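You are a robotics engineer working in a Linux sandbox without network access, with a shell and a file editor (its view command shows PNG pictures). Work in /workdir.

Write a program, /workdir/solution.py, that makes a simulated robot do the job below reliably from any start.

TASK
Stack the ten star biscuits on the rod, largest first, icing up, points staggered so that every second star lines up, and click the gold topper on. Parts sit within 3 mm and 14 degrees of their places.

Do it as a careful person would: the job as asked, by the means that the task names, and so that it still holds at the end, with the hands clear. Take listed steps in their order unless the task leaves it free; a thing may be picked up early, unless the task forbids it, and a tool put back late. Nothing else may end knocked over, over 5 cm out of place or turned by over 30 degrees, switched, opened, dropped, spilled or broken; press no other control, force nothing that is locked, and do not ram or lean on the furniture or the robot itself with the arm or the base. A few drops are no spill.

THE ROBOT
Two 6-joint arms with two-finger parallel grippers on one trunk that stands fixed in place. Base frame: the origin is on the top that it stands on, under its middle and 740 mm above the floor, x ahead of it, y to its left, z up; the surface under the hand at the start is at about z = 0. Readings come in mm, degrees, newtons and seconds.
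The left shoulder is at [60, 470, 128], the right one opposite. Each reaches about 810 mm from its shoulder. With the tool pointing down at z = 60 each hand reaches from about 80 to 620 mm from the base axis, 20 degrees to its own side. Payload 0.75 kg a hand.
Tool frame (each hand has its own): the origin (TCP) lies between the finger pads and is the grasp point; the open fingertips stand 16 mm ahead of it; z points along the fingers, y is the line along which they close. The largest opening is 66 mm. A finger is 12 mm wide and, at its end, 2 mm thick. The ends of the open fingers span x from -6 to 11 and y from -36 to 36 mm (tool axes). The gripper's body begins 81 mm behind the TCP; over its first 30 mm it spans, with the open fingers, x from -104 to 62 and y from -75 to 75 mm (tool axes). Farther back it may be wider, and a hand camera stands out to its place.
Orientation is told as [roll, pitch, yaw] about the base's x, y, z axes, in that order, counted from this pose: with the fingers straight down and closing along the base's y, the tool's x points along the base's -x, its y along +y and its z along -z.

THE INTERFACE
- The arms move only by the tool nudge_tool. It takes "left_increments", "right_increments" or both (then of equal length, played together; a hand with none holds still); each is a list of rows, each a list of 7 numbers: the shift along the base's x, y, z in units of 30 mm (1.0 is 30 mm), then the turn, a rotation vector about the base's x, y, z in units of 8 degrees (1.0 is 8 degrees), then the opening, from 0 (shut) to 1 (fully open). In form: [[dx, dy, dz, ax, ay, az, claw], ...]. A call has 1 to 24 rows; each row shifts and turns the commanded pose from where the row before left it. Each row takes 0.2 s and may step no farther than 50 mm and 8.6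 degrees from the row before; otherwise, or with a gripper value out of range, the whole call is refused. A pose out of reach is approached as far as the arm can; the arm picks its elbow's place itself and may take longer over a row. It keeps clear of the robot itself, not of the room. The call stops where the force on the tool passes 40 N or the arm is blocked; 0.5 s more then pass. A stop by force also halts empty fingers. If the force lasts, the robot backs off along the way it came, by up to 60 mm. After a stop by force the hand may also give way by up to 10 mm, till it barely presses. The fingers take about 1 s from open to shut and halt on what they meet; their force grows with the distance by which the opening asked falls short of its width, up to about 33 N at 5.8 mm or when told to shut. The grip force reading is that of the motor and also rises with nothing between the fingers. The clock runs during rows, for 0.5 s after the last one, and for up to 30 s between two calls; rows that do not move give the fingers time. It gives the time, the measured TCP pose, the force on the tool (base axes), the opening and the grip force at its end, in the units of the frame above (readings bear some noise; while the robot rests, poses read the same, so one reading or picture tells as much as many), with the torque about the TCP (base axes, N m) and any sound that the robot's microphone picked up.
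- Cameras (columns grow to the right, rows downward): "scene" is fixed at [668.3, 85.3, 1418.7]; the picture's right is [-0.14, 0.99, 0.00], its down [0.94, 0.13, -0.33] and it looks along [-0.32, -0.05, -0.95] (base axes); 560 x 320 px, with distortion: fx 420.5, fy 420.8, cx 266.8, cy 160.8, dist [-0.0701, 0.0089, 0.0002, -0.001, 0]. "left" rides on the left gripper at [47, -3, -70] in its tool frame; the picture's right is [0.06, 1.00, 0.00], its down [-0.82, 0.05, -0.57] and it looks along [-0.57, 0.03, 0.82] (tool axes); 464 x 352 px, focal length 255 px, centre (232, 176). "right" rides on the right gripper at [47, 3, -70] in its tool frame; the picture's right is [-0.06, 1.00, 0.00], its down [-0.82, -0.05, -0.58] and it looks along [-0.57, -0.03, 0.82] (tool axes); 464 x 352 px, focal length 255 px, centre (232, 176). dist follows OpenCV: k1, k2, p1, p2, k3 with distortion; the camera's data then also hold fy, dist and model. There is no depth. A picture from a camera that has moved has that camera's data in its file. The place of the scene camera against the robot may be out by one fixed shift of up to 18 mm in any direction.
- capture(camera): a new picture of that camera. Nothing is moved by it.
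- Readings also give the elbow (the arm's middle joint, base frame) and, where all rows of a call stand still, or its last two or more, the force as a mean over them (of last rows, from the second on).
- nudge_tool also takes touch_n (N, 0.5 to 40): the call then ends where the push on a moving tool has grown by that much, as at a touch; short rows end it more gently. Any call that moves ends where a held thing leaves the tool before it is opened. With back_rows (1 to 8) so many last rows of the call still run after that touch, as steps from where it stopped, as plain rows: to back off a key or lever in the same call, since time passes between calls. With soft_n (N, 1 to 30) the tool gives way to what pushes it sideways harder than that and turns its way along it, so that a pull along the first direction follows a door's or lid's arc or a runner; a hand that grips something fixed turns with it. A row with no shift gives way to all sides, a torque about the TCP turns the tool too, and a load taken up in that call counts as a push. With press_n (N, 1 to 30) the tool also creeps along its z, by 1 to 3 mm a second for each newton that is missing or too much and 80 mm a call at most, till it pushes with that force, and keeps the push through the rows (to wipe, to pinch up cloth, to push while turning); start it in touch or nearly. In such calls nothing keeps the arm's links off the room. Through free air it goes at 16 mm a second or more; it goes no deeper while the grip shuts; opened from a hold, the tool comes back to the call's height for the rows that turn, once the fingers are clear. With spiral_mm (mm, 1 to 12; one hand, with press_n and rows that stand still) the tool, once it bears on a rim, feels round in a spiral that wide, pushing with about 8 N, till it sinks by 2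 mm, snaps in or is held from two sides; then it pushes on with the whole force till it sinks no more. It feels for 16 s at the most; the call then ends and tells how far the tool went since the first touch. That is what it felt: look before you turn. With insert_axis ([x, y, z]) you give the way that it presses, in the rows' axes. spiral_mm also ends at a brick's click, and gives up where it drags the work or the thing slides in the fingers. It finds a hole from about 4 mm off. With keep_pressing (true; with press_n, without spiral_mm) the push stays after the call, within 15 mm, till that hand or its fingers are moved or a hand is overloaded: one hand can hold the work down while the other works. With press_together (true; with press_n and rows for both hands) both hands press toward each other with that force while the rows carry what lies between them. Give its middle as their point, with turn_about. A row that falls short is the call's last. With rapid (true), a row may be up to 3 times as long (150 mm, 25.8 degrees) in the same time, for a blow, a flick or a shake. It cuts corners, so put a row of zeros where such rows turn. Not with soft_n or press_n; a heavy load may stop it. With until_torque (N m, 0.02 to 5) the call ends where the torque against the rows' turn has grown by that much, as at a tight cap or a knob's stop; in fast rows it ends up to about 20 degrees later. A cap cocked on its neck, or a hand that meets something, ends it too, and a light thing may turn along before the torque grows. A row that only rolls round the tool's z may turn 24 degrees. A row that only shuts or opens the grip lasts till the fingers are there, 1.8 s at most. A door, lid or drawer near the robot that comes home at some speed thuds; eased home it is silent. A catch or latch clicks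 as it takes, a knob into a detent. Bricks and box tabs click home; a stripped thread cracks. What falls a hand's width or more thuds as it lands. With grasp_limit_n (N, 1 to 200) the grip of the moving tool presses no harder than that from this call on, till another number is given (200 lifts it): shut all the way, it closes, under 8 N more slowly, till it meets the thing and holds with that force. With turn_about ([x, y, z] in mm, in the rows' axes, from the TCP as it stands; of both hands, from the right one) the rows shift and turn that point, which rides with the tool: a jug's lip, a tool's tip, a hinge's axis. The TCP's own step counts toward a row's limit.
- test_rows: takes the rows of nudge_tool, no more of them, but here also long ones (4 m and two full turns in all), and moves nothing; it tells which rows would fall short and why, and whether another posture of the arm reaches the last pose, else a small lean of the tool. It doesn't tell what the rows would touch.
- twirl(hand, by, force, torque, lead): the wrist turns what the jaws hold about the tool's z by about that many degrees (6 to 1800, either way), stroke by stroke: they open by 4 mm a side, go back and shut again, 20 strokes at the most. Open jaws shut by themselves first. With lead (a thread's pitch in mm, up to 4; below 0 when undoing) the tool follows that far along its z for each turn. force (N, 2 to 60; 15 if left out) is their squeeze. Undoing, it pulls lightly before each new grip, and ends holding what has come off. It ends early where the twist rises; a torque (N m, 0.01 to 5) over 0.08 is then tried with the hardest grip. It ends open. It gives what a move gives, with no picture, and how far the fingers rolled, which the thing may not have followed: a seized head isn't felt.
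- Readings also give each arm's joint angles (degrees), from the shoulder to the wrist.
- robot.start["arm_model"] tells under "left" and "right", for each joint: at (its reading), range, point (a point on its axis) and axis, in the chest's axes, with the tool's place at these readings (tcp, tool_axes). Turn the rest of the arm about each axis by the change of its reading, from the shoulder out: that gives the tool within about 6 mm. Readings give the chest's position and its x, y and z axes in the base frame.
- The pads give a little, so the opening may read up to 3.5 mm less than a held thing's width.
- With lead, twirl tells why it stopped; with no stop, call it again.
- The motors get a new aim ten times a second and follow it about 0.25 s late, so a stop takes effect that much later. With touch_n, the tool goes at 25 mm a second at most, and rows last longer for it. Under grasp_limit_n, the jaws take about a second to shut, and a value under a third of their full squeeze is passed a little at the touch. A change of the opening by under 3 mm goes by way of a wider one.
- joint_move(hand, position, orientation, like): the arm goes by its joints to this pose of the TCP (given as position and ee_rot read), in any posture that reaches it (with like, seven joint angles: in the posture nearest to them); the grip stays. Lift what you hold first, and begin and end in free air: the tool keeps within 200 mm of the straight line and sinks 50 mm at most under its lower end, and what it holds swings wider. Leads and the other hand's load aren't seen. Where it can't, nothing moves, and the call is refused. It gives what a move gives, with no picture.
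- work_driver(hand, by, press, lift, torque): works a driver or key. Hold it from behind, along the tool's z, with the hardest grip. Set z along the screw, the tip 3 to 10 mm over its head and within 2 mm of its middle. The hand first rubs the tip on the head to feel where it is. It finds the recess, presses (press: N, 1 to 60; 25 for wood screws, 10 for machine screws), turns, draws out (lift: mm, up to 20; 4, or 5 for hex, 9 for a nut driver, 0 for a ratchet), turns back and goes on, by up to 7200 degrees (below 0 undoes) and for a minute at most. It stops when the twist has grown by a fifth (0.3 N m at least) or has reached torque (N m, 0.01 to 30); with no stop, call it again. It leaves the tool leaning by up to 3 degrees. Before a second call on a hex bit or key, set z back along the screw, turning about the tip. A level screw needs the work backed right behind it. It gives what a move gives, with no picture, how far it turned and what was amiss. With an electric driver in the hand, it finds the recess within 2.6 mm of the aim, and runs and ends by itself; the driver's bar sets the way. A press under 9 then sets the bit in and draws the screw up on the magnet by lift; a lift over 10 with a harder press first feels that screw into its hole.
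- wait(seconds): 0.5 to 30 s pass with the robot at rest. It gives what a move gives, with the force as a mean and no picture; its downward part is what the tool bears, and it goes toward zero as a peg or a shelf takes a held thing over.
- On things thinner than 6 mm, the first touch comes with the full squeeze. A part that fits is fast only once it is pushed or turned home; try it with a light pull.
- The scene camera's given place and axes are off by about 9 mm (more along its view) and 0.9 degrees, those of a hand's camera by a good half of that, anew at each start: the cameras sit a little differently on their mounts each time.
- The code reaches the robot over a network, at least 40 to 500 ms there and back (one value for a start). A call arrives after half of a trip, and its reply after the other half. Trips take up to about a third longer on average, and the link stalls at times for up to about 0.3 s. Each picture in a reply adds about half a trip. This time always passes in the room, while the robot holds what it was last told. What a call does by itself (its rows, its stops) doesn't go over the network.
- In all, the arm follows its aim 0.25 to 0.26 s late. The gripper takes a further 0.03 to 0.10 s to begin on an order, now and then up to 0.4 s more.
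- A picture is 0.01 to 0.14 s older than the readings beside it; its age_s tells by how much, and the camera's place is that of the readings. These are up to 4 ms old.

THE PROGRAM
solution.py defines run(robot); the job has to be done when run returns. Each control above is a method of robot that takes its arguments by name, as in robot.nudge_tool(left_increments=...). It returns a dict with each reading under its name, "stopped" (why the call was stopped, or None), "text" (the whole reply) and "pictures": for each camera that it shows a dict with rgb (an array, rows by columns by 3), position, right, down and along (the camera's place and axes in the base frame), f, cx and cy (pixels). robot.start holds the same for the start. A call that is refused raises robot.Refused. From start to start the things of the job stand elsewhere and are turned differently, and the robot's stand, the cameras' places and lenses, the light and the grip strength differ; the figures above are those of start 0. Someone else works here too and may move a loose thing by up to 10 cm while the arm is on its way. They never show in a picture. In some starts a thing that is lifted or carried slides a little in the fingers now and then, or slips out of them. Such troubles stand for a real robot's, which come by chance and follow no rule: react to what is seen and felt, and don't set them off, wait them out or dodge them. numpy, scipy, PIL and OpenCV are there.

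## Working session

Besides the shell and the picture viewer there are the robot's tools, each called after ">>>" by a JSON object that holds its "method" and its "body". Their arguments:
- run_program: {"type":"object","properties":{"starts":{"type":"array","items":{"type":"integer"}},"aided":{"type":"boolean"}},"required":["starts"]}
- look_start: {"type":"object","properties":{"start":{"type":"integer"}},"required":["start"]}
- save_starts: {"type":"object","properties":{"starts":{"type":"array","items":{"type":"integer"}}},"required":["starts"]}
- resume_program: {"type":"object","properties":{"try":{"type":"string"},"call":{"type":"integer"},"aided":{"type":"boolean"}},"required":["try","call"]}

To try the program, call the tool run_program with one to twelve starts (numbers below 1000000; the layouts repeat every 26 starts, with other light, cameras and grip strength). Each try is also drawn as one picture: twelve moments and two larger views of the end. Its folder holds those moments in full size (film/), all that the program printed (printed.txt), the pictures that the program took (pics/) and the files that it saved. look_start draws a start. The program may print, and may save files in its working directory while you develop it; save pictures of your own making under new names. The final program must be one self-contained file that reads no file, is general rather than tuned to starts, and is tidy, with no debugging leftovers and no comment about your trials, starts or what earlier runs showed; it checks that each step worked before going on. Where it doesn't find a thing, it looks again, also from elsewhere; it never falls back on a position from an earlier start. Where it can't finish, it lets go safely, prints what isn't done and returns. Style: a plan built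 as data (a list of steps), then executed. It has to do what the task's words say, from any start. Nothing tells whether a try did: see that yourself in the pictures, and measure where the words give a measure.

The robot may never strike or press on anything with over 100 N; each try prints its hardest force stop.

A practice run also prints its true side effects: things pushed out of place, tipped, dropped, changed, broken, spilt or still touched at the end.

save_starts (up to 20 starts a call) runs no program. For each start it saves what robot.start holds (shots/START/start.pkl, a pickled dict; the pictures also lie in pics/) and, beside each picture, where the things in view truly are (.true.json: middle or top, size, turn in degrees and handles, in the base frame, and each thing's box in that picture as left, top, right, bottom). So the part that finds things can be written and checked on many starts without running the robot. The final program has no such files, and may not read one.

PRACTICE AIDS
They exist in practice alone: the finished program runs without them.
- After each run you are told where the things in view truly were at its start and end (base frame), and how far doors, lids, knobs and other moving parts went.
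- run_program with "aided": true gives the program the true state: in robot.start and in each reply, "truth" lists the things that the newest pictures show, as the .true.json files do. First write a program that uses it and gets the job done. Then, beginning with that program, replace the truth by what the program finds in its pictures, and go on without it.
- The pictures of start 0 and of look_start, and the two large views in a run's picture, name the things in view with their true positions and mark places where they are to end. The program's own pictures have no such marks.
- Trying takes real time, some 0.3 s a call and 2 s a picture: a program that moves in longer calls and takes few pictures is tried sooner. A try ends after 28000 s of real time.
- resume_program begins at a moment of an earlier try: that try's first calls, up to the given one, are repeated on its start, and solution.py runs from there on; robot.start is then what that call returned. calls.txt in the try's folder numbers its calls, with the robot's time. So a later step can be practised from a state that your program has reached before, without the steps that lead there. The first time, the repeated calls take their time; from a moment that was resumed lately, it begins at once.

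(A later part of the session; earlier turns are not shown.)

```bash
cd /workdir && cat src/c_vision.py src/d_calibration.py
```

```text
# ---------------------------------------------------------------- pictures

def camera_pose(picture):
    axes = np.array([picture["right"], picture["down"], picture["along"]]).T
    return pose(picture["position"], Rotation.from_matrix(axes).as_matrix())


def sample(image, pixels):
    """Interpolates an image at pixel positions; NaN outside it."""
    return ndimage.map_coordinates(image, [pixels[..., 1] - 0.5, pixels[..., 0] - 0.5], order=1, cval=np.nan)


def hull_of(corners):
    return corners[cv2.convexHull(corners.astype(np.float32), returnPoints=False)[:, 0]]


def outside(pixels, corners):
    """How far pixels lie outside the convex hull of some corners; below zero within it."""
    hull = hull_of(corners)
    normals = (np.roll(hull, -1, 0) - hull)[:, ::-1] * [1, -1]
    normals /= np.linalg.norm(normals, axis=1)[:, None] + 1e-9
    return (pixels @ normals.T - (hull * normals).sum(1)).max(1)


class View:
    """A picture from a hand's camera with the posture at which it was taken."""

    def __init__(self, arm, picture, angles):
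        self.arm, self.angles, self.width = arm, angles, arm.width
        self.rgb = picture["rgb"].astype(np.float32)
        self.focal, self.centre = picture["f"], np.array([picture["cx"], picture["cy"]])
        red, green, blue = np.moveaxis(self.rgb, -1, 0)
        self.vivid = green - 0.4 * red - 0.6 * blue    # near zero for wood, dough and all greys
        self.golden = np.minimum(self.vivid, 0.23 * red + 0.13 * green - 0.36 * blue)    # and for icing too
        self.warmth = (red - blue) / (red + green + blue + 20)
        self.greener = green - red
        dark = (cv2.GaussianBlur(self.rgb.max(-1), (0, 0), 1) < 0.45 * np.percentile(self.rgb.max(-1), 80))
        labels, _ = ndimage.label(dark & (self.vivid < 12) & (np.abs(red - blue) < 25))
        self.hidden = ndimage.binary_dilation((np.bincount(labels.ravel()) > 3000)[labels] & (labels > 0),
                                              iterations=3)    # by the fingers

    @property
    def tool(self):
        return self.arm.tool(self.angles)

    @property
    def camera(self):
        return self.tool @ self.arm.mount()

    def project(self, points, camera=None):
        local = carry(np.linalg.inv(self.camera if camera is None else camera), points)
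        return local[..., :2] / np.maximum(local[..., 2:], 1e-3) * self.focal + self.centre

    def hide(self, part, frame):
        """Marks what a part covers as hidden too."""
        cover = np.zeros(self.hidden.shape, np.uint8)
        for piece in part.pieces:
            cv2.fillConvexPoly(cover, hull_of(self.project(carry(frame, piece))).astype(np.int32), 1)
        self.hidden = self.hidden | ndimage.binary_dilation(cover, iterations=4)

    def shows(self, pixels):
        """Which pixels lie in the picture and are not hidden."""
        return sample(self.hidden.astype(np.float32), pixels) < 0.01

    def rays(self, pixels):
        """Lines of sight in the camera's frame."""
        return np.c_[(pixels - self.centre) / self.focal, np.ones(len(pixels))]

    def cast(self, pixels, height, camera=None):
        """Where lines of sight meet a level plane, and the size of a pixel there."""
        camera = self.camera if camera is None else camera
        rays = self.rays(pixels) @ camera[:3, :3].T
        depth = (height - camera[2, 3]) / np.minimum(rays[:, 2], -1e-3)
        return camera[:3, 3] + rays * depth[:, None], np.abs(depth) / self.focal

    def normals(self, points, tangents, camera):
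        along = self.project(points + 0.01 * tangents, camera) - self.project(points, camera)
        return along[:, ::-1] * [-1, 1] / (np.linalg.norm(along, axis=1)[:, None] + 1e-12)

    def contrast(self, image, points, tangents, shifts, gap, camera):
        """How much an image rises across each edge point of a model, at each of some shifts of the model."""
        pixels, step = self.project(points + shifts[:, None], camera), gap * self.normals(points, tangents, camera)
        return np.nan_to_num(sample(image, pixels + step) - sample(image, pixels - step))

    def edges(self, image, points, tangents, reach, camera):
        """Seeks the steepest rise of an image across the projected edges of a model."""
        pixels, normals = self.project(points, camera), self.normals(points, tangents, camera)
        offsets = np.arange(-reach - 1, reach + 1.1, 0.5)
        profiles = sample(cv2.GaussianBlur(image, (0, 0), 0.7), pixels[:, None] + normals[:, None] * offsets[:, None])
        rises = np.nan_to_num(profiles[:, 3:] - profiles[:, :-3])
        best = np.clip(rises.argmax(1), 1, rises.shape[1] - 2)
        before, rise, after = (rises[np.arange(len(best)), best + step] for step in (-1, 0, 1))
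        offset = offsets[best] + 0.75 + 0.25 * (after - before) / np.maximum(2 * rise - before - after, 1e-6)
        peak = (rise >= before) & (rise >= after)
        return Edges(self, pixels + normals * np.where(peak, offset, 0)[:, None], normals, rise * peak)

    def outlines(self, image, mask, least):
        """Sub-pixel outlines of the blobs in a mask, where an image falls to half, less what borders on the fingers."""
        labels, _ = ndimage.label(mask)
        for label, box in enumerate(ndimage.find_objects(labels), 1):
            box = tuple(slice(max(side.start - 4, 0), side.stop + 4) for side in box)
            blob, values = labels[box] == label, image[box]
            core = ndimage.binary_erosion(blob).astype(np.float32)
            if blob.sum() < least or not core.any():
                continue
            weight = cv2.GaussianBlur(core, (0, 0), 4)
            level = values - cv2.GaussianBlur(values * core, (0, 0), 4) / (weight + 1e-6) / 2
            usable = ndimage.binary_dilation(blob, iterations=2) & (weight > 1e-3) & ~self.hidden[box]
            points = []
            for step, (a, b) in (((1, 0), (np.s_[:, :-1], np.s_[:, 1:])), ((0, 1), (np.s_[:-1], np.s_[1:]))):
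                crossing = (level[a] * level[b] < 0) & usable[a] & usable[b]
                share = level[a][crossing] / (level[a][crossing] - level[b][crossing])
                points.append(np.argwhere(crossing)[:, ::-1] + np.outer(share, step))
            corner = np.array([box[1].start, box[0].start]) + 0.5
            yield np.vstack(points) + corner, np.argwhere(blob)[:, ::-1] + corner

    def icing(self):
        return self.outlines(self.vivid, (self.vivid > 20) & (self.greener > 8), 70)

    def gold(self):
        return self.outlines(self.golden, ndimage.binary_opening((self.golden > 19) & (self.greener < 0)), 50)


@dataclass
class Edges:
    """Where the edges of a model were found in a picture, and how strong they are."""
    view: View
    pixels: np.ndarray
    normals: np.ndarray
    strength: np.ndarray

    def errors(self, points, camera=None):
        return ((self.view.project(points, camera) - self.pixels) * self.normals).sum(1)


def finger_outline(width):
    """Points and tangents on the outline of both fingers, as the hand's camera sees it."""
    points, tangents = [], []
    for side in (-1, 1):
        inner, outer = np.array([0, side * width / 2, 0]), np.array([0, side * (width / 2 + 1.47), 0])
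        for corner, way, spots, sense in (
                (TIP_FRONT + inner, [-0.35, 0.1 * side, -1], np.linspace(3, 30, 12), 1),
                (TIP_FRONT + inner, [1, 0, 0], np.linspace(2, 8, 10), -1),
                (TIP_BACK + outer, [0.2, 0.45 * side, -1], np.linspace(3, 22, 12), -1)):
            points.append(corner + np.outer(spots, way))
            tangents.append(np.outer(np.full(len(spots), sense * side), way))
    return np.vstack(points), np.vstack(tangents)


def icing_error(points, notch):
    """Signed distance of points in a star's frame from the nearest edge of its icing."""
    radius = np.hypot(points[:, 0], points[:, 1])
    angle = np.abs(wrap(np.arctan2(points[:, 1], points[:, 0]), 0.4 * np.pi))
    flank = radius * np.sin(angle + FLANK) - notch * np.sin(0.2 * np.pi + FLANK)
    return np.where(radius < (ICING_HOLE + notch) / 2, ICING_HOLE - radius, flank)


def on_straight_edges(points, notch):
    """False near the points' ends, where the pearls sit."""
    return np.hypot(points[:, 0], points[:, 1]) < 2.0 * notch - 5.0


@dataclass
class Sighting:
    """A star as one picture shows it."""
    view: View
    outline: np.ndarray
    place: np.ndarray    # x, y, yaw and the radius of the icing's notches
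    misfit: float
    share: float         # how much of the outline is seen

    @property
    def frame(self):
        return flat_pose(*self.place[:2], 0, self.place[2])


def fit_flat_star(view, outline, guesses, height=THICK):
    """Fits a level star to an outline, from the best of some guesses."""
    points, pixel = view.cast(outline[::max(1, len(outline) // 200)], height)

    def local(place):
        cos, sin = np.cos(np.radians(place[2])), np.sin(np.radians(place[2]))
        return (points[:, :2] - place[:2]) @ np.array([[cos, -sin], [sin, cos]])

    def cost(place):
        return np.minimum(np.abs(icing_error(local(place), place[3]) / pixel), 4).mean()

    place = min(guesses, key=cost)
    place = solve(lambda p: (icing_error(local(p), p[3]) / pixel, []), place, (3.0, 1.5))
    used = on_straight_edges(local(place), place[3])
    if used.sum() < 15:
        return None
    place = solve(lambda p: ((icing_error(local(p), p[3]) / pixel)[used], []), place, (0.6,))
    errors = np.abs(icing_error(local(place), place[3]) / pixel)
    spots = local(place)[(errors < 1.5) & (np.hypot(*local(place).T) > 0.8 * place[3])]
    sectors = np.bincount((np.degrees(np.arctan2(spots[:, 1], spots[:, 0])) % 360 // 18).astype(int), minlength=20)
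    return Sighting(view, outline, place, np.percentile(errors[used], 70), (sectors > 0).mean())


def flat_stars(view, height=THICK):
    """All stars that lie level in a picture and show most of their outline."""
    found = []
    for outline, area in view.icing():
        points, pixel = view.cast(area, height)
        if len(outline) < 30 or pixel.max() > 2.6:
            continue
        middle = points[:, :2].mean(0)
        size = np.sqrt(((points[:, :2] - middle) ** 2).sum(1).mean()) / 1.07
        guesses = [np.r_[middle + size * np.array([dx, dy]), yaw, size * scale]
                   for yaw in range(0, 72, 12) for scale in (0.95, 1.1)
                   for dx, dy in ((0, 0), (0.25, 0), (-0.25, 0), (0, 0.25), (0, -0.25))]
        star = fit_flat_star(view, outline, guesses, height)
        if star and star.misfit < 0.9 and star.share >= 0.7 and 7 < star.place[3] < 36:
            found.append(star)
    return found


# ---------------------------------------------------------------- calibration

def find_fingers(arm, views):
    """Places the camera on its mount by the fingers' outline; returns the misfit of a calibration."""
    image = np.percentile([view.rgb.max(-1) for view in views], 70, axis=0)
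    points, tangents = finger_outline(np.mean([view.width for view in views]))
    shifts = grid((22, 22, 22), 2)
    rises = views[0].contrast(image, points, tangents, -shifts, 4, arm.lens)
    arm.calibration[12:] = np.r_[shifts[np.clip(rises, -40, 40).sum(1).argmax()], 0, 0, 0]
    for reach in (6, 3):
        edges = views[0].edges(image, points, tangents, reach, arm.mount())

        def errors(calibration):
            return edges.errors(points, arm.mount(calibration))[edges.strength > 10] / 0.4

        arm.calibration[12:] = solve(lambda mount: (errors(np.r_[np.zeros(12), mount]), mount / Arm.SPREAD[12:]),
                                     arm.calibration[12:], (reach, 1.5))
    if (np.abs(errors(arm.calibration)) < 2).sum() < 0.7 * len(points):
        raise Trouble(f"the {arm.side} camera does not show the fingers")
    return errors


def group(sightings, reach):
    """Sorts sightings into lists that show the same star, the most alike first."""
    places = np.array([sighting.place for sighting in sightings])
    gaps = places[:, None] - places[None]
    sizes = np.log(places[:, 3])
    unlike = np.sqrt((gaps[..., :2] ** 2).sum(-1) + (4 * wrap(gaps[..., 2], 72)) ** 2
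                     + (200 * (sizes[:, None] - sizes[None])) ** 2)
    views = np.array([id(sighting.view) for sighting in sightings])
    unlike[views[:, None] == views[None]] = 1e4
    labels = fcluster(linkage(unlike[np.triu_indices(len(places), 1)], "average"), reach, "distance")
    return [[s for s, own in zip(sightings, labels) if own == label] for label in np.unique(labels)]


def adjust(arms, finger_errors, groups, notches=None):
    """Fits the arms' calibrations so that all sightings of a star agree, with its size if given."""
    sightings = [sighting for members in groups for sighting in members]
    star = np.repeat(np.arange(len(groups)), [len(members) for members in groups])
    first = np.array([groups[index][0].place[2] for index in star])
    fifths = np.exp(0.4j * np.pi * np.arange(5))
    rays = []
    for sighting, yaw in zip(sightings, first):
        x, y, own, notch = sighting.place
        corners = x + 1j * y + 1.3 * notch * np.exp(1j * np.radians(yaw + wrap(own - yaw, 72))) * fifths
        view = sighting.view
        rays.append(view.rays(view.project(np.c_[corners.real, corners.imag, np.full(5, THICK)])))
    rays = np.array(rays)
    angles = np.array([sighting.view.angles for sighting in sightings])
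    owner = np.array([arms.index(sighting.view.arm) for sighting in sightings])
    members = star == np.arange(len(groups))[:, None]

    def cast(values):
        cameras = np.zeros((len(sightings), 4, 4))
        for index, (arm, calibration) in enumerate(zip(arms, values.reshape(len(arms), -1))):
            cameras[owner == index] = arm.tool(angles[owner == index], calibration) @ arm.mount(calibration)
        lines = rays @ cameras[:, :3, :3].transpose(0, 2, 1)
        depth = (THICK - cameras[:, 2, 3:]) / lines[..., 2]
        points = cameras[:, None, :3, 3] + lines * depth[..., None]
        corners = points[..., 0] + 1j * points[..., 1]
        return corners, corners.mean(1), (corners / fifths).mean(1), depth.mean(1) / 250

    def residuals(values):
        corners, middle, arrow, pixel = cast(values)
        weights = members / pixel ** 2
        weights /= weights.sum(1)[:, None]
        mean = weights @ arrow
        if notches is not None:
            mean *= 1.3 * np.array(notches) / np.abs(mean)
        errors = np.r_[(middle - (weights @ middle)[star]) / np.hypot(0.3 * pixel, 0.3),
                       (arrow - mean[star]) / (0.15 * pixel + 0.004 * np.abs(arrow))]
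        calibrations = values.reshape(len(arms), -1)
        fingers = [misfit(calibration) for misfit, calibration in zip(finger_errors, calibrations)]
        return np.r_[errors.real, errors.imag, np.concatenate(fingers)], (calibrations / Arm.SPREAD).ravel()

    values = solve(residuals, np.concatenate([arm.calibration for arm in arms]),
                   (40, 10, 3) if notches is None else (2,), 3)
    for arm, calibration in zip(arms, values.reshape(len(arms), -1)):
        arm.calibration = calibration
    _, middle, arrow, _ = cast(values)
    for sighting, centre, pointer in zip(sightings, middle, arrow):
        guess = np.array([centre.real, centre.imag, np.angle(pointer, deg=True), abs(pointer) / 1.3])
        sighting.place = (fit_flat_star(sighting.view, sighting.outline, [guess]) or sighting).place
    return residuals(values)[0]
```

```bash
cd /workdir && cat src/e_parts.py src/f_room.py
```

```text
# ---------------------------------------------------------------- finding the parts

def ring(radius, height, count=16):
    angles = np.arange(count) * 2 * np.pi / count
    return np.c_[radius * np.cos(angles), radius * np.sin(angles), np.full(count, float(height))]


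def topper_pieces(tip=18.3, notch=9.6, middle=27.5, thick=9.8, radius=8.95):
    """The topper as convex pieces; its frame sits under the socket, with x along the plate."""
    pieces = [np.vstack([ring(radius, 0), ring(radius, 12), ring(thick / 2, 16)])]
    for angle in range(90, 450, 72):
        kite = [(0, 0), (notch, angle - 36), (tip, angle), (notch, angle + 36)]
        pieces.append(np.array([[reach * direction(turn)[0], side, middle + reach * direction(turn)[1]]
                                for reach, turn in kite for side in (-thick / 2, thick / 2)]))
    return pieces


class Star:
    """Biscuit number k, counted from the largest: its shape, its grasp and its looks."""

    period, play = 72, [3, 3, 3, 5, 5, 5]    # its symmetry, and how it may shift and turn in the fingers

    def __init__(self, k):
        self.k, self.name, self.notch = k, f"star {k + 1}", ICING_NOTCH[k]
        self.seat = BASE_TOP + THICK * k
        self.span = 2 * NOTCH_RADIUS[k] * np.sin(0.4 * np.pi) + 5.3    # between the two notches that are gripped
        self.tight = self.span > OPENING - 3    # the fingers go in with their corners first and wedge
        self.lean = 27 if self.tight else 30 if k < 5 else 24    # of the hand that holds it best
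        self.leans = (self.lean,) if self.tight else (-12, 0, 12, 18, 24, 30, 36, 42)
        self.opening = min(OPENING, self.span + 13)
        kite = [(0, 0), (NOTCH_RADIUS[k], -36), (TIP_RADIUS[k], -2), (TIP_RADIUS[k], 2), (NOTCH_RADIUS[k], 36)]
        self.pieces = [np.array([reach * direction(angle + turn) + [0, 0, height]
                                 for reach, turn in kite for height in (0, THICK)]) for angle in range(0, 360, 72)]
        self.corners = np.vstack(self.pieces)
        self.balls = np.c_[np.vstack([ring(radius, THICK / 2, 5) for radius in np.arange(TIP_RADIUS[k] - 5, 0, -9)]),
                           np.full(5 * len(np.arange(TIP_RADIUS[k] - 5, 0, -9)), 7.0)]

    def fingers_at(self, behind, height, lean):
        """The tool's pose in the star's frame, by where the fingertips' back corners lie to two notches."""
        turn = hand_turn(0, lean)
        return pose([-NOTCH_RADIUS[self.k] * np.cos(0.4 * np.pi) - behind, 0, height] - turn @ TIP_BACK, turn)

    def grasp(self, lean, height=1.8):
        if self.tight:
            return self.fingers_at(8.3, 5.0, lean)
        length, _, rise = hand_turn(0, lean) @ (TIP_FRONT - TIP_BACK)
        return self.fingers_at(length - min(2.4, (self.opening - self.span) / 3), height - min(0, rise), lean)

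    def gate(self, lean):
        """The pose at which the fingertips just enter the notches."""
        return self.fingers_at(2.8, THICK - 1, 38) if self.tight else self.grasp(lean, THICK - 1)

    def exits(self):
        """Further poses that letting go needs."""
        return [self.fingers_at(6.0, 6.5, 48)] if self.tight else []

    @staticmethod
    def outlines(view):
        return view.icing()

    def errors(self, view, pixels, frame):
        """Pixel distances from the icing's outline, with the star at a frame relative to the camera."""
        camera = np.linalg.inv(frame)
        probes = np.vstack([pixels, pixels + [0.02, 0], pixels + [0, 0.02]])
        top, foot = (view.cast(probes, height, camera)[0] for height in (THICK, THICK - ICING_THICK))
        error, across, down = np.minimum(icing_error(top, self.notch), icing_error(foot, self.notch)).reshape(3, -1)
        errors = 0.02 * error / (np.hypot(across - error, down - error) + 1e-9)
        return errors, on_straight_edges(top[:len(pixels)], self.notch)

    def expected(self, view, frame):
        """Pixels at which the outline should show."""
        root = self.notch * direction(36)
        flank = root + np.outer(np.linspace(0.1, 1.0, 6) * self.notch, direction(-np.degrees(FLANK)))
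        points = np.vstack([flank * [1, side, 0] @ spin([0, 0, turn]).T + [0, 0, THICK]
                            for side in (-1, 1) for turn in range(0, 360, 72)])
        return view.project(carry(frame, points), np.eye(4))


class Topper:
    """The gold topper: its shape, its grasp and its looks."""

    name, period, play = "the topper", 180, [3, 3, 3, 0.3, 0.3, 0.3]
    seat = BASE_TOP + THICK * STARS
    span, opening, tight = 9.8, 40.0, False
    lean, leans = 16, (-12, 0, 12, 24, 36)
    pieces = topper_pieces()
    corners = np.vstack(pieces)
    balls = np.array([[0, 0, 8, 11], [0, 0, 28, 19]])

    @staticmethod
    def grasp(lean):
        """The tool's pose in the topper's frame: the fingertips on the plate's faces, over the socket."""
        turn = hand_turn(0, lean)
        return pose([0, 0, 23] - turn @ (TIP_FRONT + TIP_BACK) / 2, turn)

    def gate(self, lean):
        return shifted(self.grasp(lean), [0, 0, 20])

    @staticmethod
    def exits():
        return []

    @staticmethod
    def outlines(view):
        return view.gold()

    def errors(self, view, pixels, frame):
        distances = [outside(pixels, view.project(carry(frame, piece), np.eye(4))) for piece in self.pieces]
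        return np.min(distances, 0), np.ones(len(pixels), bool)

    def expected(self, view, frame):
        hulls = [hull_of(view.project(carry(frame, piece), np.eye(4))) for piece in self.pieces]
        pixels = np.vstack([hull + (np.roll(hull, -1, 0) - hull) * share for hull in hulls for share in (0.2, 0.5, 0.8)])
        return pixels[self.errors(view, pixels, frame)[0] > -0.01]


def locate(shape, views, guesses, spread):
    """Fits a part's pose to pictures, from the best guess; `spread` tells how far it may differ.

    Returns the pose and the share of the outline in sight that bears it out.
    """
    inverses = [np.linalg.inv(view.camera) for view in views]
    outlines = [np.vstack([np.zeros((0, 2))] + [outline for outline, _ in shape.outlines(view)]) for view in views]

    def misses(frame):
        gaps = [np.zeros(0)]
        for view, inverse, outline in zip(views, inverses, outlines):
            pixels = shape.expected(view, inverse @ frame)
            pixels = pixels[view.shows(pixels)]
            gaps.append(np.linalg.norm(pixels[:, None] - outline, axis=2).min(1, initial=99))
        gaps = np.concatenate(gaps)
        return np.r_[gaps, np.full(max(0, 18 - len(gaps)), 99)]

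    def errors(values, chosen):
        frame = nudged(guess, values[:6])
        return [shape.errors(view, pixels, inverse @ frame) for view, inverse, pixels in zip(views, inverses, chosen)]

    guess = min(guesses, key=lambda frame: np.minimum(misses(frame), 10).mean())
    outlines = [outline[outside(outline, view.project(carry(guess, shape.corners))) < 10]
                for view, outline in zip(views, outlines)]
    spread = np.r_[spread, 0.02]    # the last value is the blur's shift of the edges, in pixels
    values = np.zeros(7)
    for reach in (12, 5, 2, 1):
        chosen = [outline[(np.abs(error) < reach) & (sure | (reach > 2))]
                  for outline, (error, sure) in zip(outlines, errors(values, outlines))]
        chosen = [pixels[::1 + len(pixels) // 300] for pixels in chosen]
        values = solve(lambda v: ((np.concatenate([error for error, _ in errors(v, chosen)]) + 0.1 - v[6]) / (0.4 * reach),
                                  v / spread), values, (1.0,), 4)
    frame = nudged(guess, values[:6])
    return frame, (misses(frame) < 1.2).mean()


def find_topper(views):
    """The pose of the upright topper, or None."""
    spots = [view.cast(area.mean(0)[None], 24.0)[0][0] for view in views for _, area in view.gold()]
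    spots = np.array([spot for spot in spots if in_reach(spot)]).reshape(-1, 3)
    near = np.linalg.norm(spots[:, None] - spots, axis=2) < 20
    for index in np.argsort(-near.sum(1))[:4]:
        x, y, _ = np.median(spots[near[index]], axis=0)
        seeing = [view for view in views if view.shows(view.project([[x, y, 0], [x, y, 46]])).all()]
        seeing = sorted(seeing, key=lambda view: np.linalg.norm(view.camera[:3, 3] - [x, y, 0]))[:3]
        guesses = [flat_pose(x + dx, y + dy, 0, yaw) for yaw in range(0, 180, 15)
                   for dx in (-3, 0, 3) for dy in (-3, 0, 3)]
        frame, share = locate(Topper(), seeing, guesses, [5, 5, 1, 0.3, 0.3, 20])
        if share > 0.6:
            return frame
    return None


def in_reach(point):
    return -130 < point[0] < 740 and abs(point[1]) < 620


def find_rod(views):
    """The tip of the rod, where pictures show a thin, upright strip of wood over the bare stand, or None."""
    spots = grid((270, 330, 0), 3) + [290, 0, 0]
    votes = np.zeros(len(spots))
    for view in views:
        camera = view.camera
        warmth = np.where(view.hidden, np.nan, view.warmth)
        aside = np.cross(spots - camera[:3, 3], [0, 0, 1])
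        aside *= 10 / np.linalg.norm(aside, axis=1)[:, None]
        for height in np.linspace(BASE_TOP + 10, ROD_TOP - 10, 6):
            left, middle, right = (sample(warmth, view.project(spots + side * aside + [0, 0, height], camera))
                                   for side in (-1, 0, 1))
            votes += np.nan_to_num(np.clip(middle - np.maximum(left, right), -0.05, 0.12) * (middle > 0.12))
    tip = spots[votes.argmax()] + [0, 0, ROD_TOP]
    seeing = [view for view in views if view.shows(view.project([tip, tip - [0, 0, 60]])).all()]
    if len(seeing) < 2:
        return None
    tip, shares = fit_rod(seeing, tip, 90)
    return tip if (shares > 0.6).sum() >= 2 else None


def fit_rod(views, near, length):
    """Fits the rod's tip to the outline of its upper length; returns it and each picture's share that bears it out."""
    cameras = [view.camera for view in views]
    arc = np.radians(np.linspace(-50, 50, 9))[:, None]
    depths = np.outer(np.geomspace(2.5, length, 14), [0, 0, 1])

    def outline(tip, camera):
        away = direction(bearing(tip - camera[:3, 3]))
        aside = np.cross([0, 0, 1], away)
        rim = np.cos(arc) * away + np.sin(arc) * aside
        points = np.vstack([ROD_RADIUS * aside - depths, -ROD_RADIUS * aside - depths, 3.6 * rim - [0, 0, 0.7]])
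        upward = np.tile([0, 0, 1], (len(depths), 1))
        return tip + points, np.vstack([-upward, upward, np.cross([0, 0, 1], rim)])

    def outlines(values):
        """The values are x, y, the blur's shift of the edges and the tip's height as each picture has it."""
        return [outline(np.r_[values[:2], height], camera) for height, camera in zip(values[3:], cameras)]

    def errors(values):
        return np.array([edges.errors(points, camera)
                         for edges, (points, _), camera in zip(found, outlines(values), cameras)]) - values[2]

    prior, spread = np.r_[near[:2], 0, [ROD_TOP] * len(views)], np.r_[8, 8, 0.3, [1.5] * len(views)]
    shifts = grid((12, 12, 3), 1)
    rises = np.hstack([view.contrast(np.where(view.hidden, np.nan, -view.warmth), *model, shifts, 2, camera)
                       for view, model, camera in zip(views, outlines(prior), cameras)])
    x, y, z = shifts[(np.clip(rises / 0.06, -0.3, 1).mean(1) - 0.0007 * (shifts ** 2).sum(1)).argmax()]
    values = prior + np.r_[x, y, 0, [z] * len(views)]
    for reach in (4, 2):
        found = [view.edges(-view.warmth, *model, reach, camera)
                 for view, model, camera in zip(views, outlines(values), cameras)]
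        shown = np.array([view.shows(edges.pixels) for view, edges in zip(views, found)])
        used = shown & (np.array([edges.strength for edges in found]) > 0.015)
        values = solve(lambda v: (errors(v)[used] / 0.4, (v - prior) / spread), values, (reach, 1.5))
    good = used & (np.abs(errors(values)) < 1.3)
    return np.r_[values[:2], values[3:].mean()], good.sum(1) / np.maximum(shown.sum(1), 15)


# ---------------------------------------------------------------- keeping clear

def slab(outline, half_width):
    return np.array([[x, side * half_width, z] for x, z in outline for side in (-1, 1)], float)


def hand_pieces(width):
    """The hand as convex pieces in the tool's frame, the fingers first."""
    finger = np.array([[x, width / 2 + y, z] for xs, ys, z in (
        ((-1.3, 8.7), (0, 1.5), 17.2), ((-18, 19), (4, 23), -30), ((-36, 31), (4, 28), -82)) for x in xs for y in ys])
    return [finger, finger * [1, -1, 1],
            slab([(-40, -82), (31, -82), (-40, -114), (31, -114)], 75),
            slab([(30, -90), (50, -68), (63, -78), (55, -96), (30, -112)], 14),
            slab([(-98, -88), (-61, -105), (-122, -135), (-85, -153), (-30, -125), (-30, -150)], 33),
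            slab([(-34, -112), (34, -112), (-34, -228), (34, -228)], 34)]


def column(x, y, heights, radius):
    return np.array([[x, y, height, radius] for height in heights], float)


class Room:
    """Knows where things are, and moves the arms round them."""

    def __init__(self, arms):
        self.arms = arms
        self.loose = {}     # the pose of each part on the table
        self.stack = {}     # the pose of each part on the rod
        self.tip = None     # of the rod

    def obstacles(self, but=()):
        """Everything as balls (x, y, z, radius)."""
        balls = [column(0, 0, range(110, 600, 15), 20), column(0, 0, (5, 25), 52), column(0, 0, (55, 80), 38)]
        balls += [column(*arm.chain.shoulder[:2], (0,), 108) for arm in self.arms]
        if self.tip is not None:
            rim = ring(BASE_RADIUS - 11, 10, 40) + self.tip * [1, 1, 0]
            balls += [np.c_[rim, np.full(len(rim), 12.0)],
                      column(*self.tip[:2], np.arange(ROD_TOP - 3, 15, -6), ROD_RADIUS + 0.5)]
        balls += [np.c_[carry(frame, part.balls[:, :3]), part.balls[:, 3]]
                  for part, frame in [*self.loose.items(), *self.stack.items()] if part not in but]
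        return np.vstack(balls)

    def clearance(self, arm, postures, pieces, but=()):
        """The least gap, at each posture, between the pieces of a hand or its forearm and the rest."""
        postures, balls = np.array(postures), self.obstacles(but)
        tools = arm.tool(postures)
        local = (balls[:, :3] - tools[:, None, :3, 3]) @ tools[:, :3, :3]
        gaps = []
        for corners in pieces:
            planes = ConvexHull(corners).equations
            gaps.append(((local @ planes[:, :3].T + planes[:, 3]).max(-1) - balls[:, 3]).min(-1))
        joints = arm.chain.pivots(postures)[1]
        for share in np.linspace(0, 0.8, 9):
            spots = joints[:, 4] + share * (joints[:, 2] - joints[:, 4])
            gaps.append((np.linalg.norm(spots[:, None] - balls[:, :3], axis=2) - balls[:, 3]).min(-1) - 36)
        return np.min(gaps, axis=0)

    def go(self, arm, posture):
        """Takes an arm to a posture, straight if that is clear and else over the top."""
        pieces = hand_pieces(max(arm.width, arm.claw * OPENING))
        if arm.part:
            pieces.append(carry(arm.held, arm.part.corners))

        def gaps(postures):
            tools = arm.tool(np.array(postures))
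            lowest = (np.vstack(pieces) @ tools[:, 2, :3].T).min(0) + tools[:, 2, 3]
            return np.minimum(self.clearance(arm, postures, pieces), lowest)

        def above(angles, height, back=0, aside=0):
            frame = arm.tool(angles)
            inward = -direction(bearing(frame[:3, 3] - arm.chain.shoulder))
            lift = np.cross(inward, [0, 0, aside]) + [0, 0, max(0, height - frame[2, 3])]
            options = (arm.posture(shifted(frame, lift + way * inward)) for way in range(back, back + 200, 25))
            return next((option for option in options if option is not None), angles)

        ends = gaps([arm.angles, posture])
        best = (-np.inf, None)
        for aside, back, height in product((0, 60, -60), (0, 70, 140), (0, 100, 160, 215, 250, 290)):
            corners = [arm.angles, above(arm.angles, min(height, 100) if aside else height),
                       above(arm.angles, height, back, aside), above(posture, height, back, aside),
                       above(posture, height), posture]
            path = np.vstack([np.linspace(a, b, 2 + int(np.abs(b - a).max() / 1.5)) for a, b in zip(corners, corners[1:])])
            tools = arm.tool(path)[:, :3, 3]
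            wanted = np.minimum.reduce([np.full(len(path), 30.0)] + [
                gap - 1 + 0.15 * np.linalg.norm(tools - end, axis=1) for gap, end in zip(ends, tools[[0, -1]])])
            spare = gaps(path)
            if (spare - wanted).min() > best[0]:
                best = ((spare - wanted).min(), corners, spare.min())
            if best[0] > 0:
                break
        if best[0] < 0 and best[2] < min(3, *ends):
            raise Trouble(f"the {arm.side} arm has no clear way")
        corners = best[1]
        arm.travel(*[later for earlier, later in zip(corners, corners[1:]) if np.abs(later - earlier).max() > 0.3]
                   or [posture])
```

```bash
cd /workdir && sed -n 1,330p src/g_job.py
```

```text
# ---------------------------------------------------------------- the job

# Azimuth, radius and height of the tool from its shoulder, then its swivel, lean and side tilt.
SURVEY = [(-5, 200, 280, 20, -15, 0), (-5, 190, 290, -35, -15, -15), (25, 410, 300, 35, -15, 15),
          (35, 430, 240, -35, 20, 0), (40, 440, 300, -35, -10, -15), (45, 560, 220, 0, 25, 0),
          (40, 450, 230, 35, 20, 0), (80, 280, 230, 20, -25, -15), (85, 260, 250, -35, -20, 15),
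          (85, 200, 310, -20, 20, 0), (80, 230, 290, -35, -20, -15), (35, 200, 310, 35, -20, 15)]
PARKED = (0, 260, 250, 0, 0, 0)
MIDDLE = np.array([250.0, 0.0, 0.0])    # of the table, as far as both arms reach it
SQUEEZE = 200.0
HOLE_BEYOND = 0.6    # a held part's hole lies this much farther from the camera than its outline suggests
TRIES = 8


def polar_posture(arm, azimuth, radius, height, swivel, lean, tilt):
    sense = arm.chain.sense
    position = arm.chain.shoulder * [1, 1, 0] + radius * direction(sense * azimuth) + [0, 0, height]
    return arm.chain.inverse(pose(position, hand_turn(sense * (azimuth + swivel), lean) @ spin([sense * tilt, 0, 0])))


def turned(frame, angle):
    return frame @ flat_pose(0, 0, 0, angle)


def raised(frame, height):
    return shifted(frame, [0, 0, height])


def yaw_of(frame):
    return bearing(frame[:3, 0])


def levelled(frame):
    return flat_pose(*frame[:3, 3], yaw_of(frame))


def around(frame, reach=4):
    """Guesses on a small grid round a pose."""
    return [shifted(frame, shift) for shift in grid((reach, reach, 0), 4)]


def strain(postures):
    """How awkward postures are: a stretched elbow, a straight or twisted wrist."""
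    postures = np.array(postures)
    return ((np.maximum(0, 50 - postures[:, 2].min()) / 12) ** 2 + (np.maximum(0, 35 - postures[:, 4].min()) / 12) ** 2
            + (np.abs(postures[:, 5]).max() / 60) ** 2)


class Job:
    def __init__(self, robot):
        self.robot = robot
        self.arms = [Arm(robot, side) for side in ("left", "right")]
        self.room = Room(self.arms)
        self.stars = [Star(k) for k in range(STARS)]
        self.topper = Topper()
        self.last_seen = {}    # where each part was before it went missing

    # -------- looking

    def park(self, arm):
        posture = polar_posture(arm, *PARKED)
        if np.abs(arm.angles - posture).max() > 5:
            self.room.go(arm, posture)

    def make_way(self, arm):
        for other in self.arms:
            if other is not arm:
                self.park(other)

    def sweep(self, arm):
        views = []
        for place in SURVEY:
            arm.travel(polar_posture(arm, *place))
            views.append(arm.look())
        self.park(arm)
        return views

    def survey(self):
        """Looks over the table, calibrates both arms on the stars and maps all things."""
        for arm in self.arms:
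            self.park(arm)
        sweeps = [self.sweep(arm) for arm in self.arms]
        fingers = [find_fingers(arm, views) for arm, views in zip(self.arms, sweeps)]
        seen = [[star for view in views for star in flat_stars(view)] for views in sweeps]
        for arm, errors, sightings in zip(self.arms, fingers, seen):
            for reach in (55, 30):
                adjust([arm], [errors], group(sightings, reach))
        adjust(self.arms, fingers, group(sum(seen, []), 60))
        known = self.identify(sum(seen, []))
        adjust(self.arms, fingers, list(known.values()), [star.notch for star in known])
        views = sum(sweeps, [])
        for star, sightings in known.items():
            self.room.loose[star] = max(sightings, key=lambda s: s.share - s.misfit).frame
        self.room.tip = find_rod(views)
        topper = find_topper(views)
        if topper is not None:
            self.room.loose[self.topper] = topper
        if self.room.tip is None:
            self.find_stand()

    def star_of(self, size):
        """The star whose icing has notches of this radius, or None."""
        star = min(self.stars, key=lambda s: abs(s.notch - size))
        return star if abs(star.notch - size) < 0.9 else None

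    def identify(self, sightings):
        """The sightings of each star, told by its size."""
        known = {}
        for members in sorted(group(sightings, 20), key=len, reverse=True):
            star, place = self.star_of(np.median([sighting.place[3] for sighting in members])), members[0].place
            if star and star not in known and in_reach(place) and all(
                    np.linalg.norm(place[:2] - other[0].place[:2]) > 30 for other in known.values()):
                known[star] = members
        return known

    def outlooks(self, point):
        """Pictures from all over the table, beginning with those that show a point best."""
        def aside(option):
            arm, posture = option
            spot = carry(np.linalg.inv(arm.tool(posture) @ arm.mount()), point)
            return np.linalg.norm(spot - spot[2] * np.array([0, -0.2, 1])) + 0.5 * abs(spot[2])

        for change in ([0, 0, 0, 0, 0, 0], [8, 0, 0, -10, 0, 0]):
            options = [(arm, polar_posture(arm, *np.add(place, change)))
                       for arm in self.arms for place in SURVEY if not arm.part]
            for arm, posture in sorted([option for option in options if option[1] is not None], key=aside):
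                self.make_way(arm)
                self.room.go(arm, posture)
                yield arm.look()

    def on_stack(self, view, part):
        """The pose of a part if a picture shows it at its place on the rod, else None."""
        guesses = [flat_pose(*self.room.tip[:2], part.seat, yaw) for yaw in range(0, part.period, 6)]
        frame, share = locate(part, [view], guesses, [3, 3, 3, 2, 2, 8])
        return frame if share > 0.6 and np.linalg.norm(frame[:3, 3] - guesses[0][:3, 3]) < 6 else None

    def find_stand(self):
        """Looks for the stand anew, by its bare rod or its top star, and carries over the stack's place."""
        top = max((star for star in self.stars if star in self.room.stack), key=lambda star: star.k, default=None)
        views = []
        for view in self.outlooks(MIDDLE if self.room.tip is None else self.room.tip * [1, 1, 0.5]):
            views.append(view)
            if top is None:
                tip = find_rod(views)
                if tip is not None:
                    self.room.tip = tip
                    return
                continue
            for sighting in flat_stars(view, top.seat + THICK):
                if self.star_of(sighting.place[3]) is top:
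                    move = raised(sighting.frame, top.seat) @ np.linalg.inv(levelled(self.room.stack[top]))
                    self.room.stack = {part: move @ frame for part, frame in self.room.stack.items()}
                    self.room.tip = np.r_[sighting.place[:2], ROD_TOP]
                    return
        raise Trouble("the stand is nowhere to be seen")

    def find(self, part):
        """Looks for a part that has gone missing, and notes all stars that show on the way."""
        for arm in self.arms if part.tight else ():
            arm.part, arm.held = part, np.linalg.inv(part.grasp(part.lean))
            if self.holds(arm):
                return
            arm.part = None
        views = []
        for view in self.outlooks(self.last_seen.get(part, self.room.tip * [1, 1, 0])):
            views.append(view)
            for sighting in flat_stars(view):
                star = self.star_of(sighting.place[3])
                if star and star not in self.room.stack and in_reach(sighting.place):
                    self.room.loose[star] = sighting.frame
            if part is self.topper:
                frame, places = find_topper(views), self.room.loose
            else:
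                frame, places = self.on_stack(view, part), self.room.stack
            if frame is not None:
                places[part] = frame
            if part in self.room.loose or part in self.room.stack:
                return
        raise Trouble(f"{part.name} is nowhere to be seen")

    # -------- planning

    def at_rod(self, frame):
        return np.linalg.norm(frame[:2, 3] - self.room.tip[:2]) < 10

    def ways(self, arm, part, frames, tools):
        """Those of a part's frames, the best first and with their cost, at which the hand can take all poses."""
        pieces = hand_pieces(part.opening)
        found = []
        for frame in frames:
            postures = [arm.posture(frame @ tool) for tool in tools]
            if all(posture is not None for posture in postures):
                gap = self.room.clearance(arm, postures, pieces, [part, *(self.room.stack if self.at_rod(frame) else ())]).min()
                if gap > 0.5:
                    found.append((strain(postures) + (np.maximum(0, 12 - gap) / 4) ** 2, frame))
        return sorted(found, key=lambda way: way[0])

    def right_yaw(self, star):
        """A star's turn on the rod that staggers it against those below."""
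        turns = [np.exp(5j * np.radians(yaw_of(self.room.stack[below]) + 36 * (star.k - below.k)))
                 for below in self.stars[:star.k]]
        return np.angle(sum(turns), deg=True) / 5

    def ways_on(self, arm, part, grasp, yaws=None):
        """The ways in which an arm can bring a part down the rod to its seat."""
        if yaws is None:
            free = part is self.topper or part.k == 0
            yaws = range(0, 360, 15) if free else self.right_yaw(part) + np.arange(0, 360, 72)
        seats = [flat_pose(*self.room.tip[:2], part.seat, yaw) for yaw in yaws]
        tools = [raised(grasp, height) for height in np.linspace(0, ROD_TOP + 25 - part.seat, 4)]
        return self.ways(arm, part, seats, tools + part.exits())

    def choose(self, part, place):
        """The cost, arm, frame of the part and lean with which the part is best taken to the rod."""
        frames = [turned(place, angle) for angle in range(0, 360, part.period)]
        options = []
        for lean, arm in product(sorted(part.leans, key=lambda lean: abs(lean - part.lean)), self.arms):
            grasp, oddness = part.grasp(lean), ((lean - part.lean) / 8) ** 2
            if any(option[0] < oddness for option in options):
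                break
            tools = [raised(tool, height) for tool in (grasp, part.gate(lean)) for height in (0, 45)]
            picks = self.ways(arm, part, frames, tools)
            if picks:
                puts = self.ways_on(arm, part, grasp)
                stretch = max(0, np.linalg.norm(place[:2, 3] - arm.chain.shoulder[:2]) - 400) / 50 * part.tight
                cost = picks[0][0] + (puts[0][0] if puts else 1000) + oddness + stretch ** 2
                options.append((cost, arm, picks[0][1], lean))
        return min(options, key=lambda option: option[0], default=(np.inf, None, None, None))

    # -------- picking

    def sight(self, arm, part, frame):
        """The pose of a part that lies level, from a new picture."""
        found, share = locate(part, [arm.look()], around(frame), [6, 6, 1.0, 0.4, 0.4, 10])
        if share < 0.45:
            self.lose(part, frame)
            raise Trouble(f"{part.name} is not where it was")
        self.note(part, levelled(found))
        return levelled(found)

    def note(self, part, frame):
        (self.room.stack if part in self.room.stack else self.room.loose)[part] = frame

    def lose(self, part, frame):
        self.last_seen[part] = frame[:3, 3] * [1, 1, 0]
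        self.room.loose.pop(part, None)
        self.room.stack.pop(part, None)

    def feel(self, arm, view=None):
        """Measures how the hand holds its part; returns the part's pose."""
        view = view or arm.look()
        frame, share = locate(arm.part, [view], [view.tool @ arm.held], arm.part.play)
        if share < 0.7:
            pivot = pose(TIP_FRONT - [0, 0, 3])
            guesses = [raised(view.tool @ pivot @ pose(turn=spin([roll, pitch, 0])) @ np.linalg.inv(pivot) @ arm.held, up)
                       for up in range(-8, 21, 2) for roll in (-5, 0, 5) for pitch in range(-30, 31, 6)]
            other, better = locate(arm.part, [view], guesses, 1.5 * np.array(arm.part.play))
            if better > share + 0.1:
                frame, share = other, better
        if share < 0.35:
            raise Trouble(f"{arm.part.name} is not in the hand as it was")
        arm.held = np.linalg.inv(view.tool) @ frame
        return frame

    def watch(self, arm, star, frame):
        """A star's pose while the fingers are at it, and the height of their front corners in it."""
        view = arm.look()
        frame, share = locate(star, [view], around(frame, 8), [3, 3, 3, 5, 5, 5])
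        if share < 0.4:
            raise Trouble(f"{star.name} is not between the fingers")
        self.note(star, levelled(frame))
        return levelled(frame), carry(np.linalg.inv(frame) @ view.tool, TIP_FRONT)[2]

    def enter(self, arm, star, frame, lean):
        """Brings the fingertips down into two notches of a star, anew where they land on it."""
        gate, drift = star.gate(lean), np.zeros(3)
        for _ in range(10):
            arm.poise(frame @ gate, TIP_BACK, 13)
            frame = self.sight(arm, star, frame)
            arm.plunge(frame @ gate, TIP_BACK, -4.5)
            if star.k < 2:
                frame = self.sight(arm, star, frame)
            arm.centre(shifted(frame @ gate, -drift), TIP_BACK, max(0.5, (star.opening - star.span) / 7))
            if any(arm.plunge(frame @ gate, TIP_BACK, 3.0) > 1.5 for _ in range(2)):
                return frame
            drift += arm.miss(frame @ gate, TIP_BACK)[:3] * [-0.4, -0.4, 0]
        raise Trouble(f"the fingers keep landing on {star.name}")

    def wedge(self, arm, star, frame, lean):
        """Draws the fingertips back over a tight star until their front corners drop into its notches too."""
        give = np.linalg.norm(frame[:2, 3] - arm.chain.shoulder[:2]) ** 2 / 4.5e5    # mm for each newton
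        try:
            arm.glide(frame @ star.fingers_at(9, 8, lean), 1.5)
            for extra in range(7):
                frame, height = self.watch(arm, star, frame)
                if height < THICK - 1.3:
                    return frame
                press = max(2.5 + 0.8 * extra, (7 + 3.5 * extra) * give)
                for behind in (9, 13 + extra):
                    arm.glide(frame @ star.fingers_at(behind, 7.5 - press, lean), 1.5)
            raise Trouble(f"the fingers do not go into the notches of {star.name}")
        except Trouble:
            self.unwedge(arm, star, frame)
            raise

    def pick(self, part):
        """Takes a part from the table, or off the rod, and returns the arm that holds it."""
        place = {**self.room.loose, **self.room.stack}[part]
        _, arm, frame, lean = self.choose(part, place)
        if arm is None:
            self.lose(part, place)
            raise Trouble(f"no arm reaches {part.name}")
        self.make_way(arm)
        arm.claw = 1.0
        self.room.go(arm, arm.posture(raised(frame @ part.gate(lean), 45)))
        frame = self.sight(arm, part, frame)
        arm.claw = part.opening / OPENING
        if part is self.topper:
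            arm.glide(frame @ part.gate(lean))
            frame = self.sight(arm, part, frame)
        else:
            frame = self.enter(arm, part, frame, lean)
        if part.tight:
            frame = self.wedge(arm, part, frame, lean)
        else:
            arm.glide(raised(frame @ part.grasp(lean), 1.5), 2.5)
            arm.plunge(frame @ part.grasp(lean), TIP_BACK, 0)
        arm.grip(0, grasp_limit_n=SQUEEZE)
```

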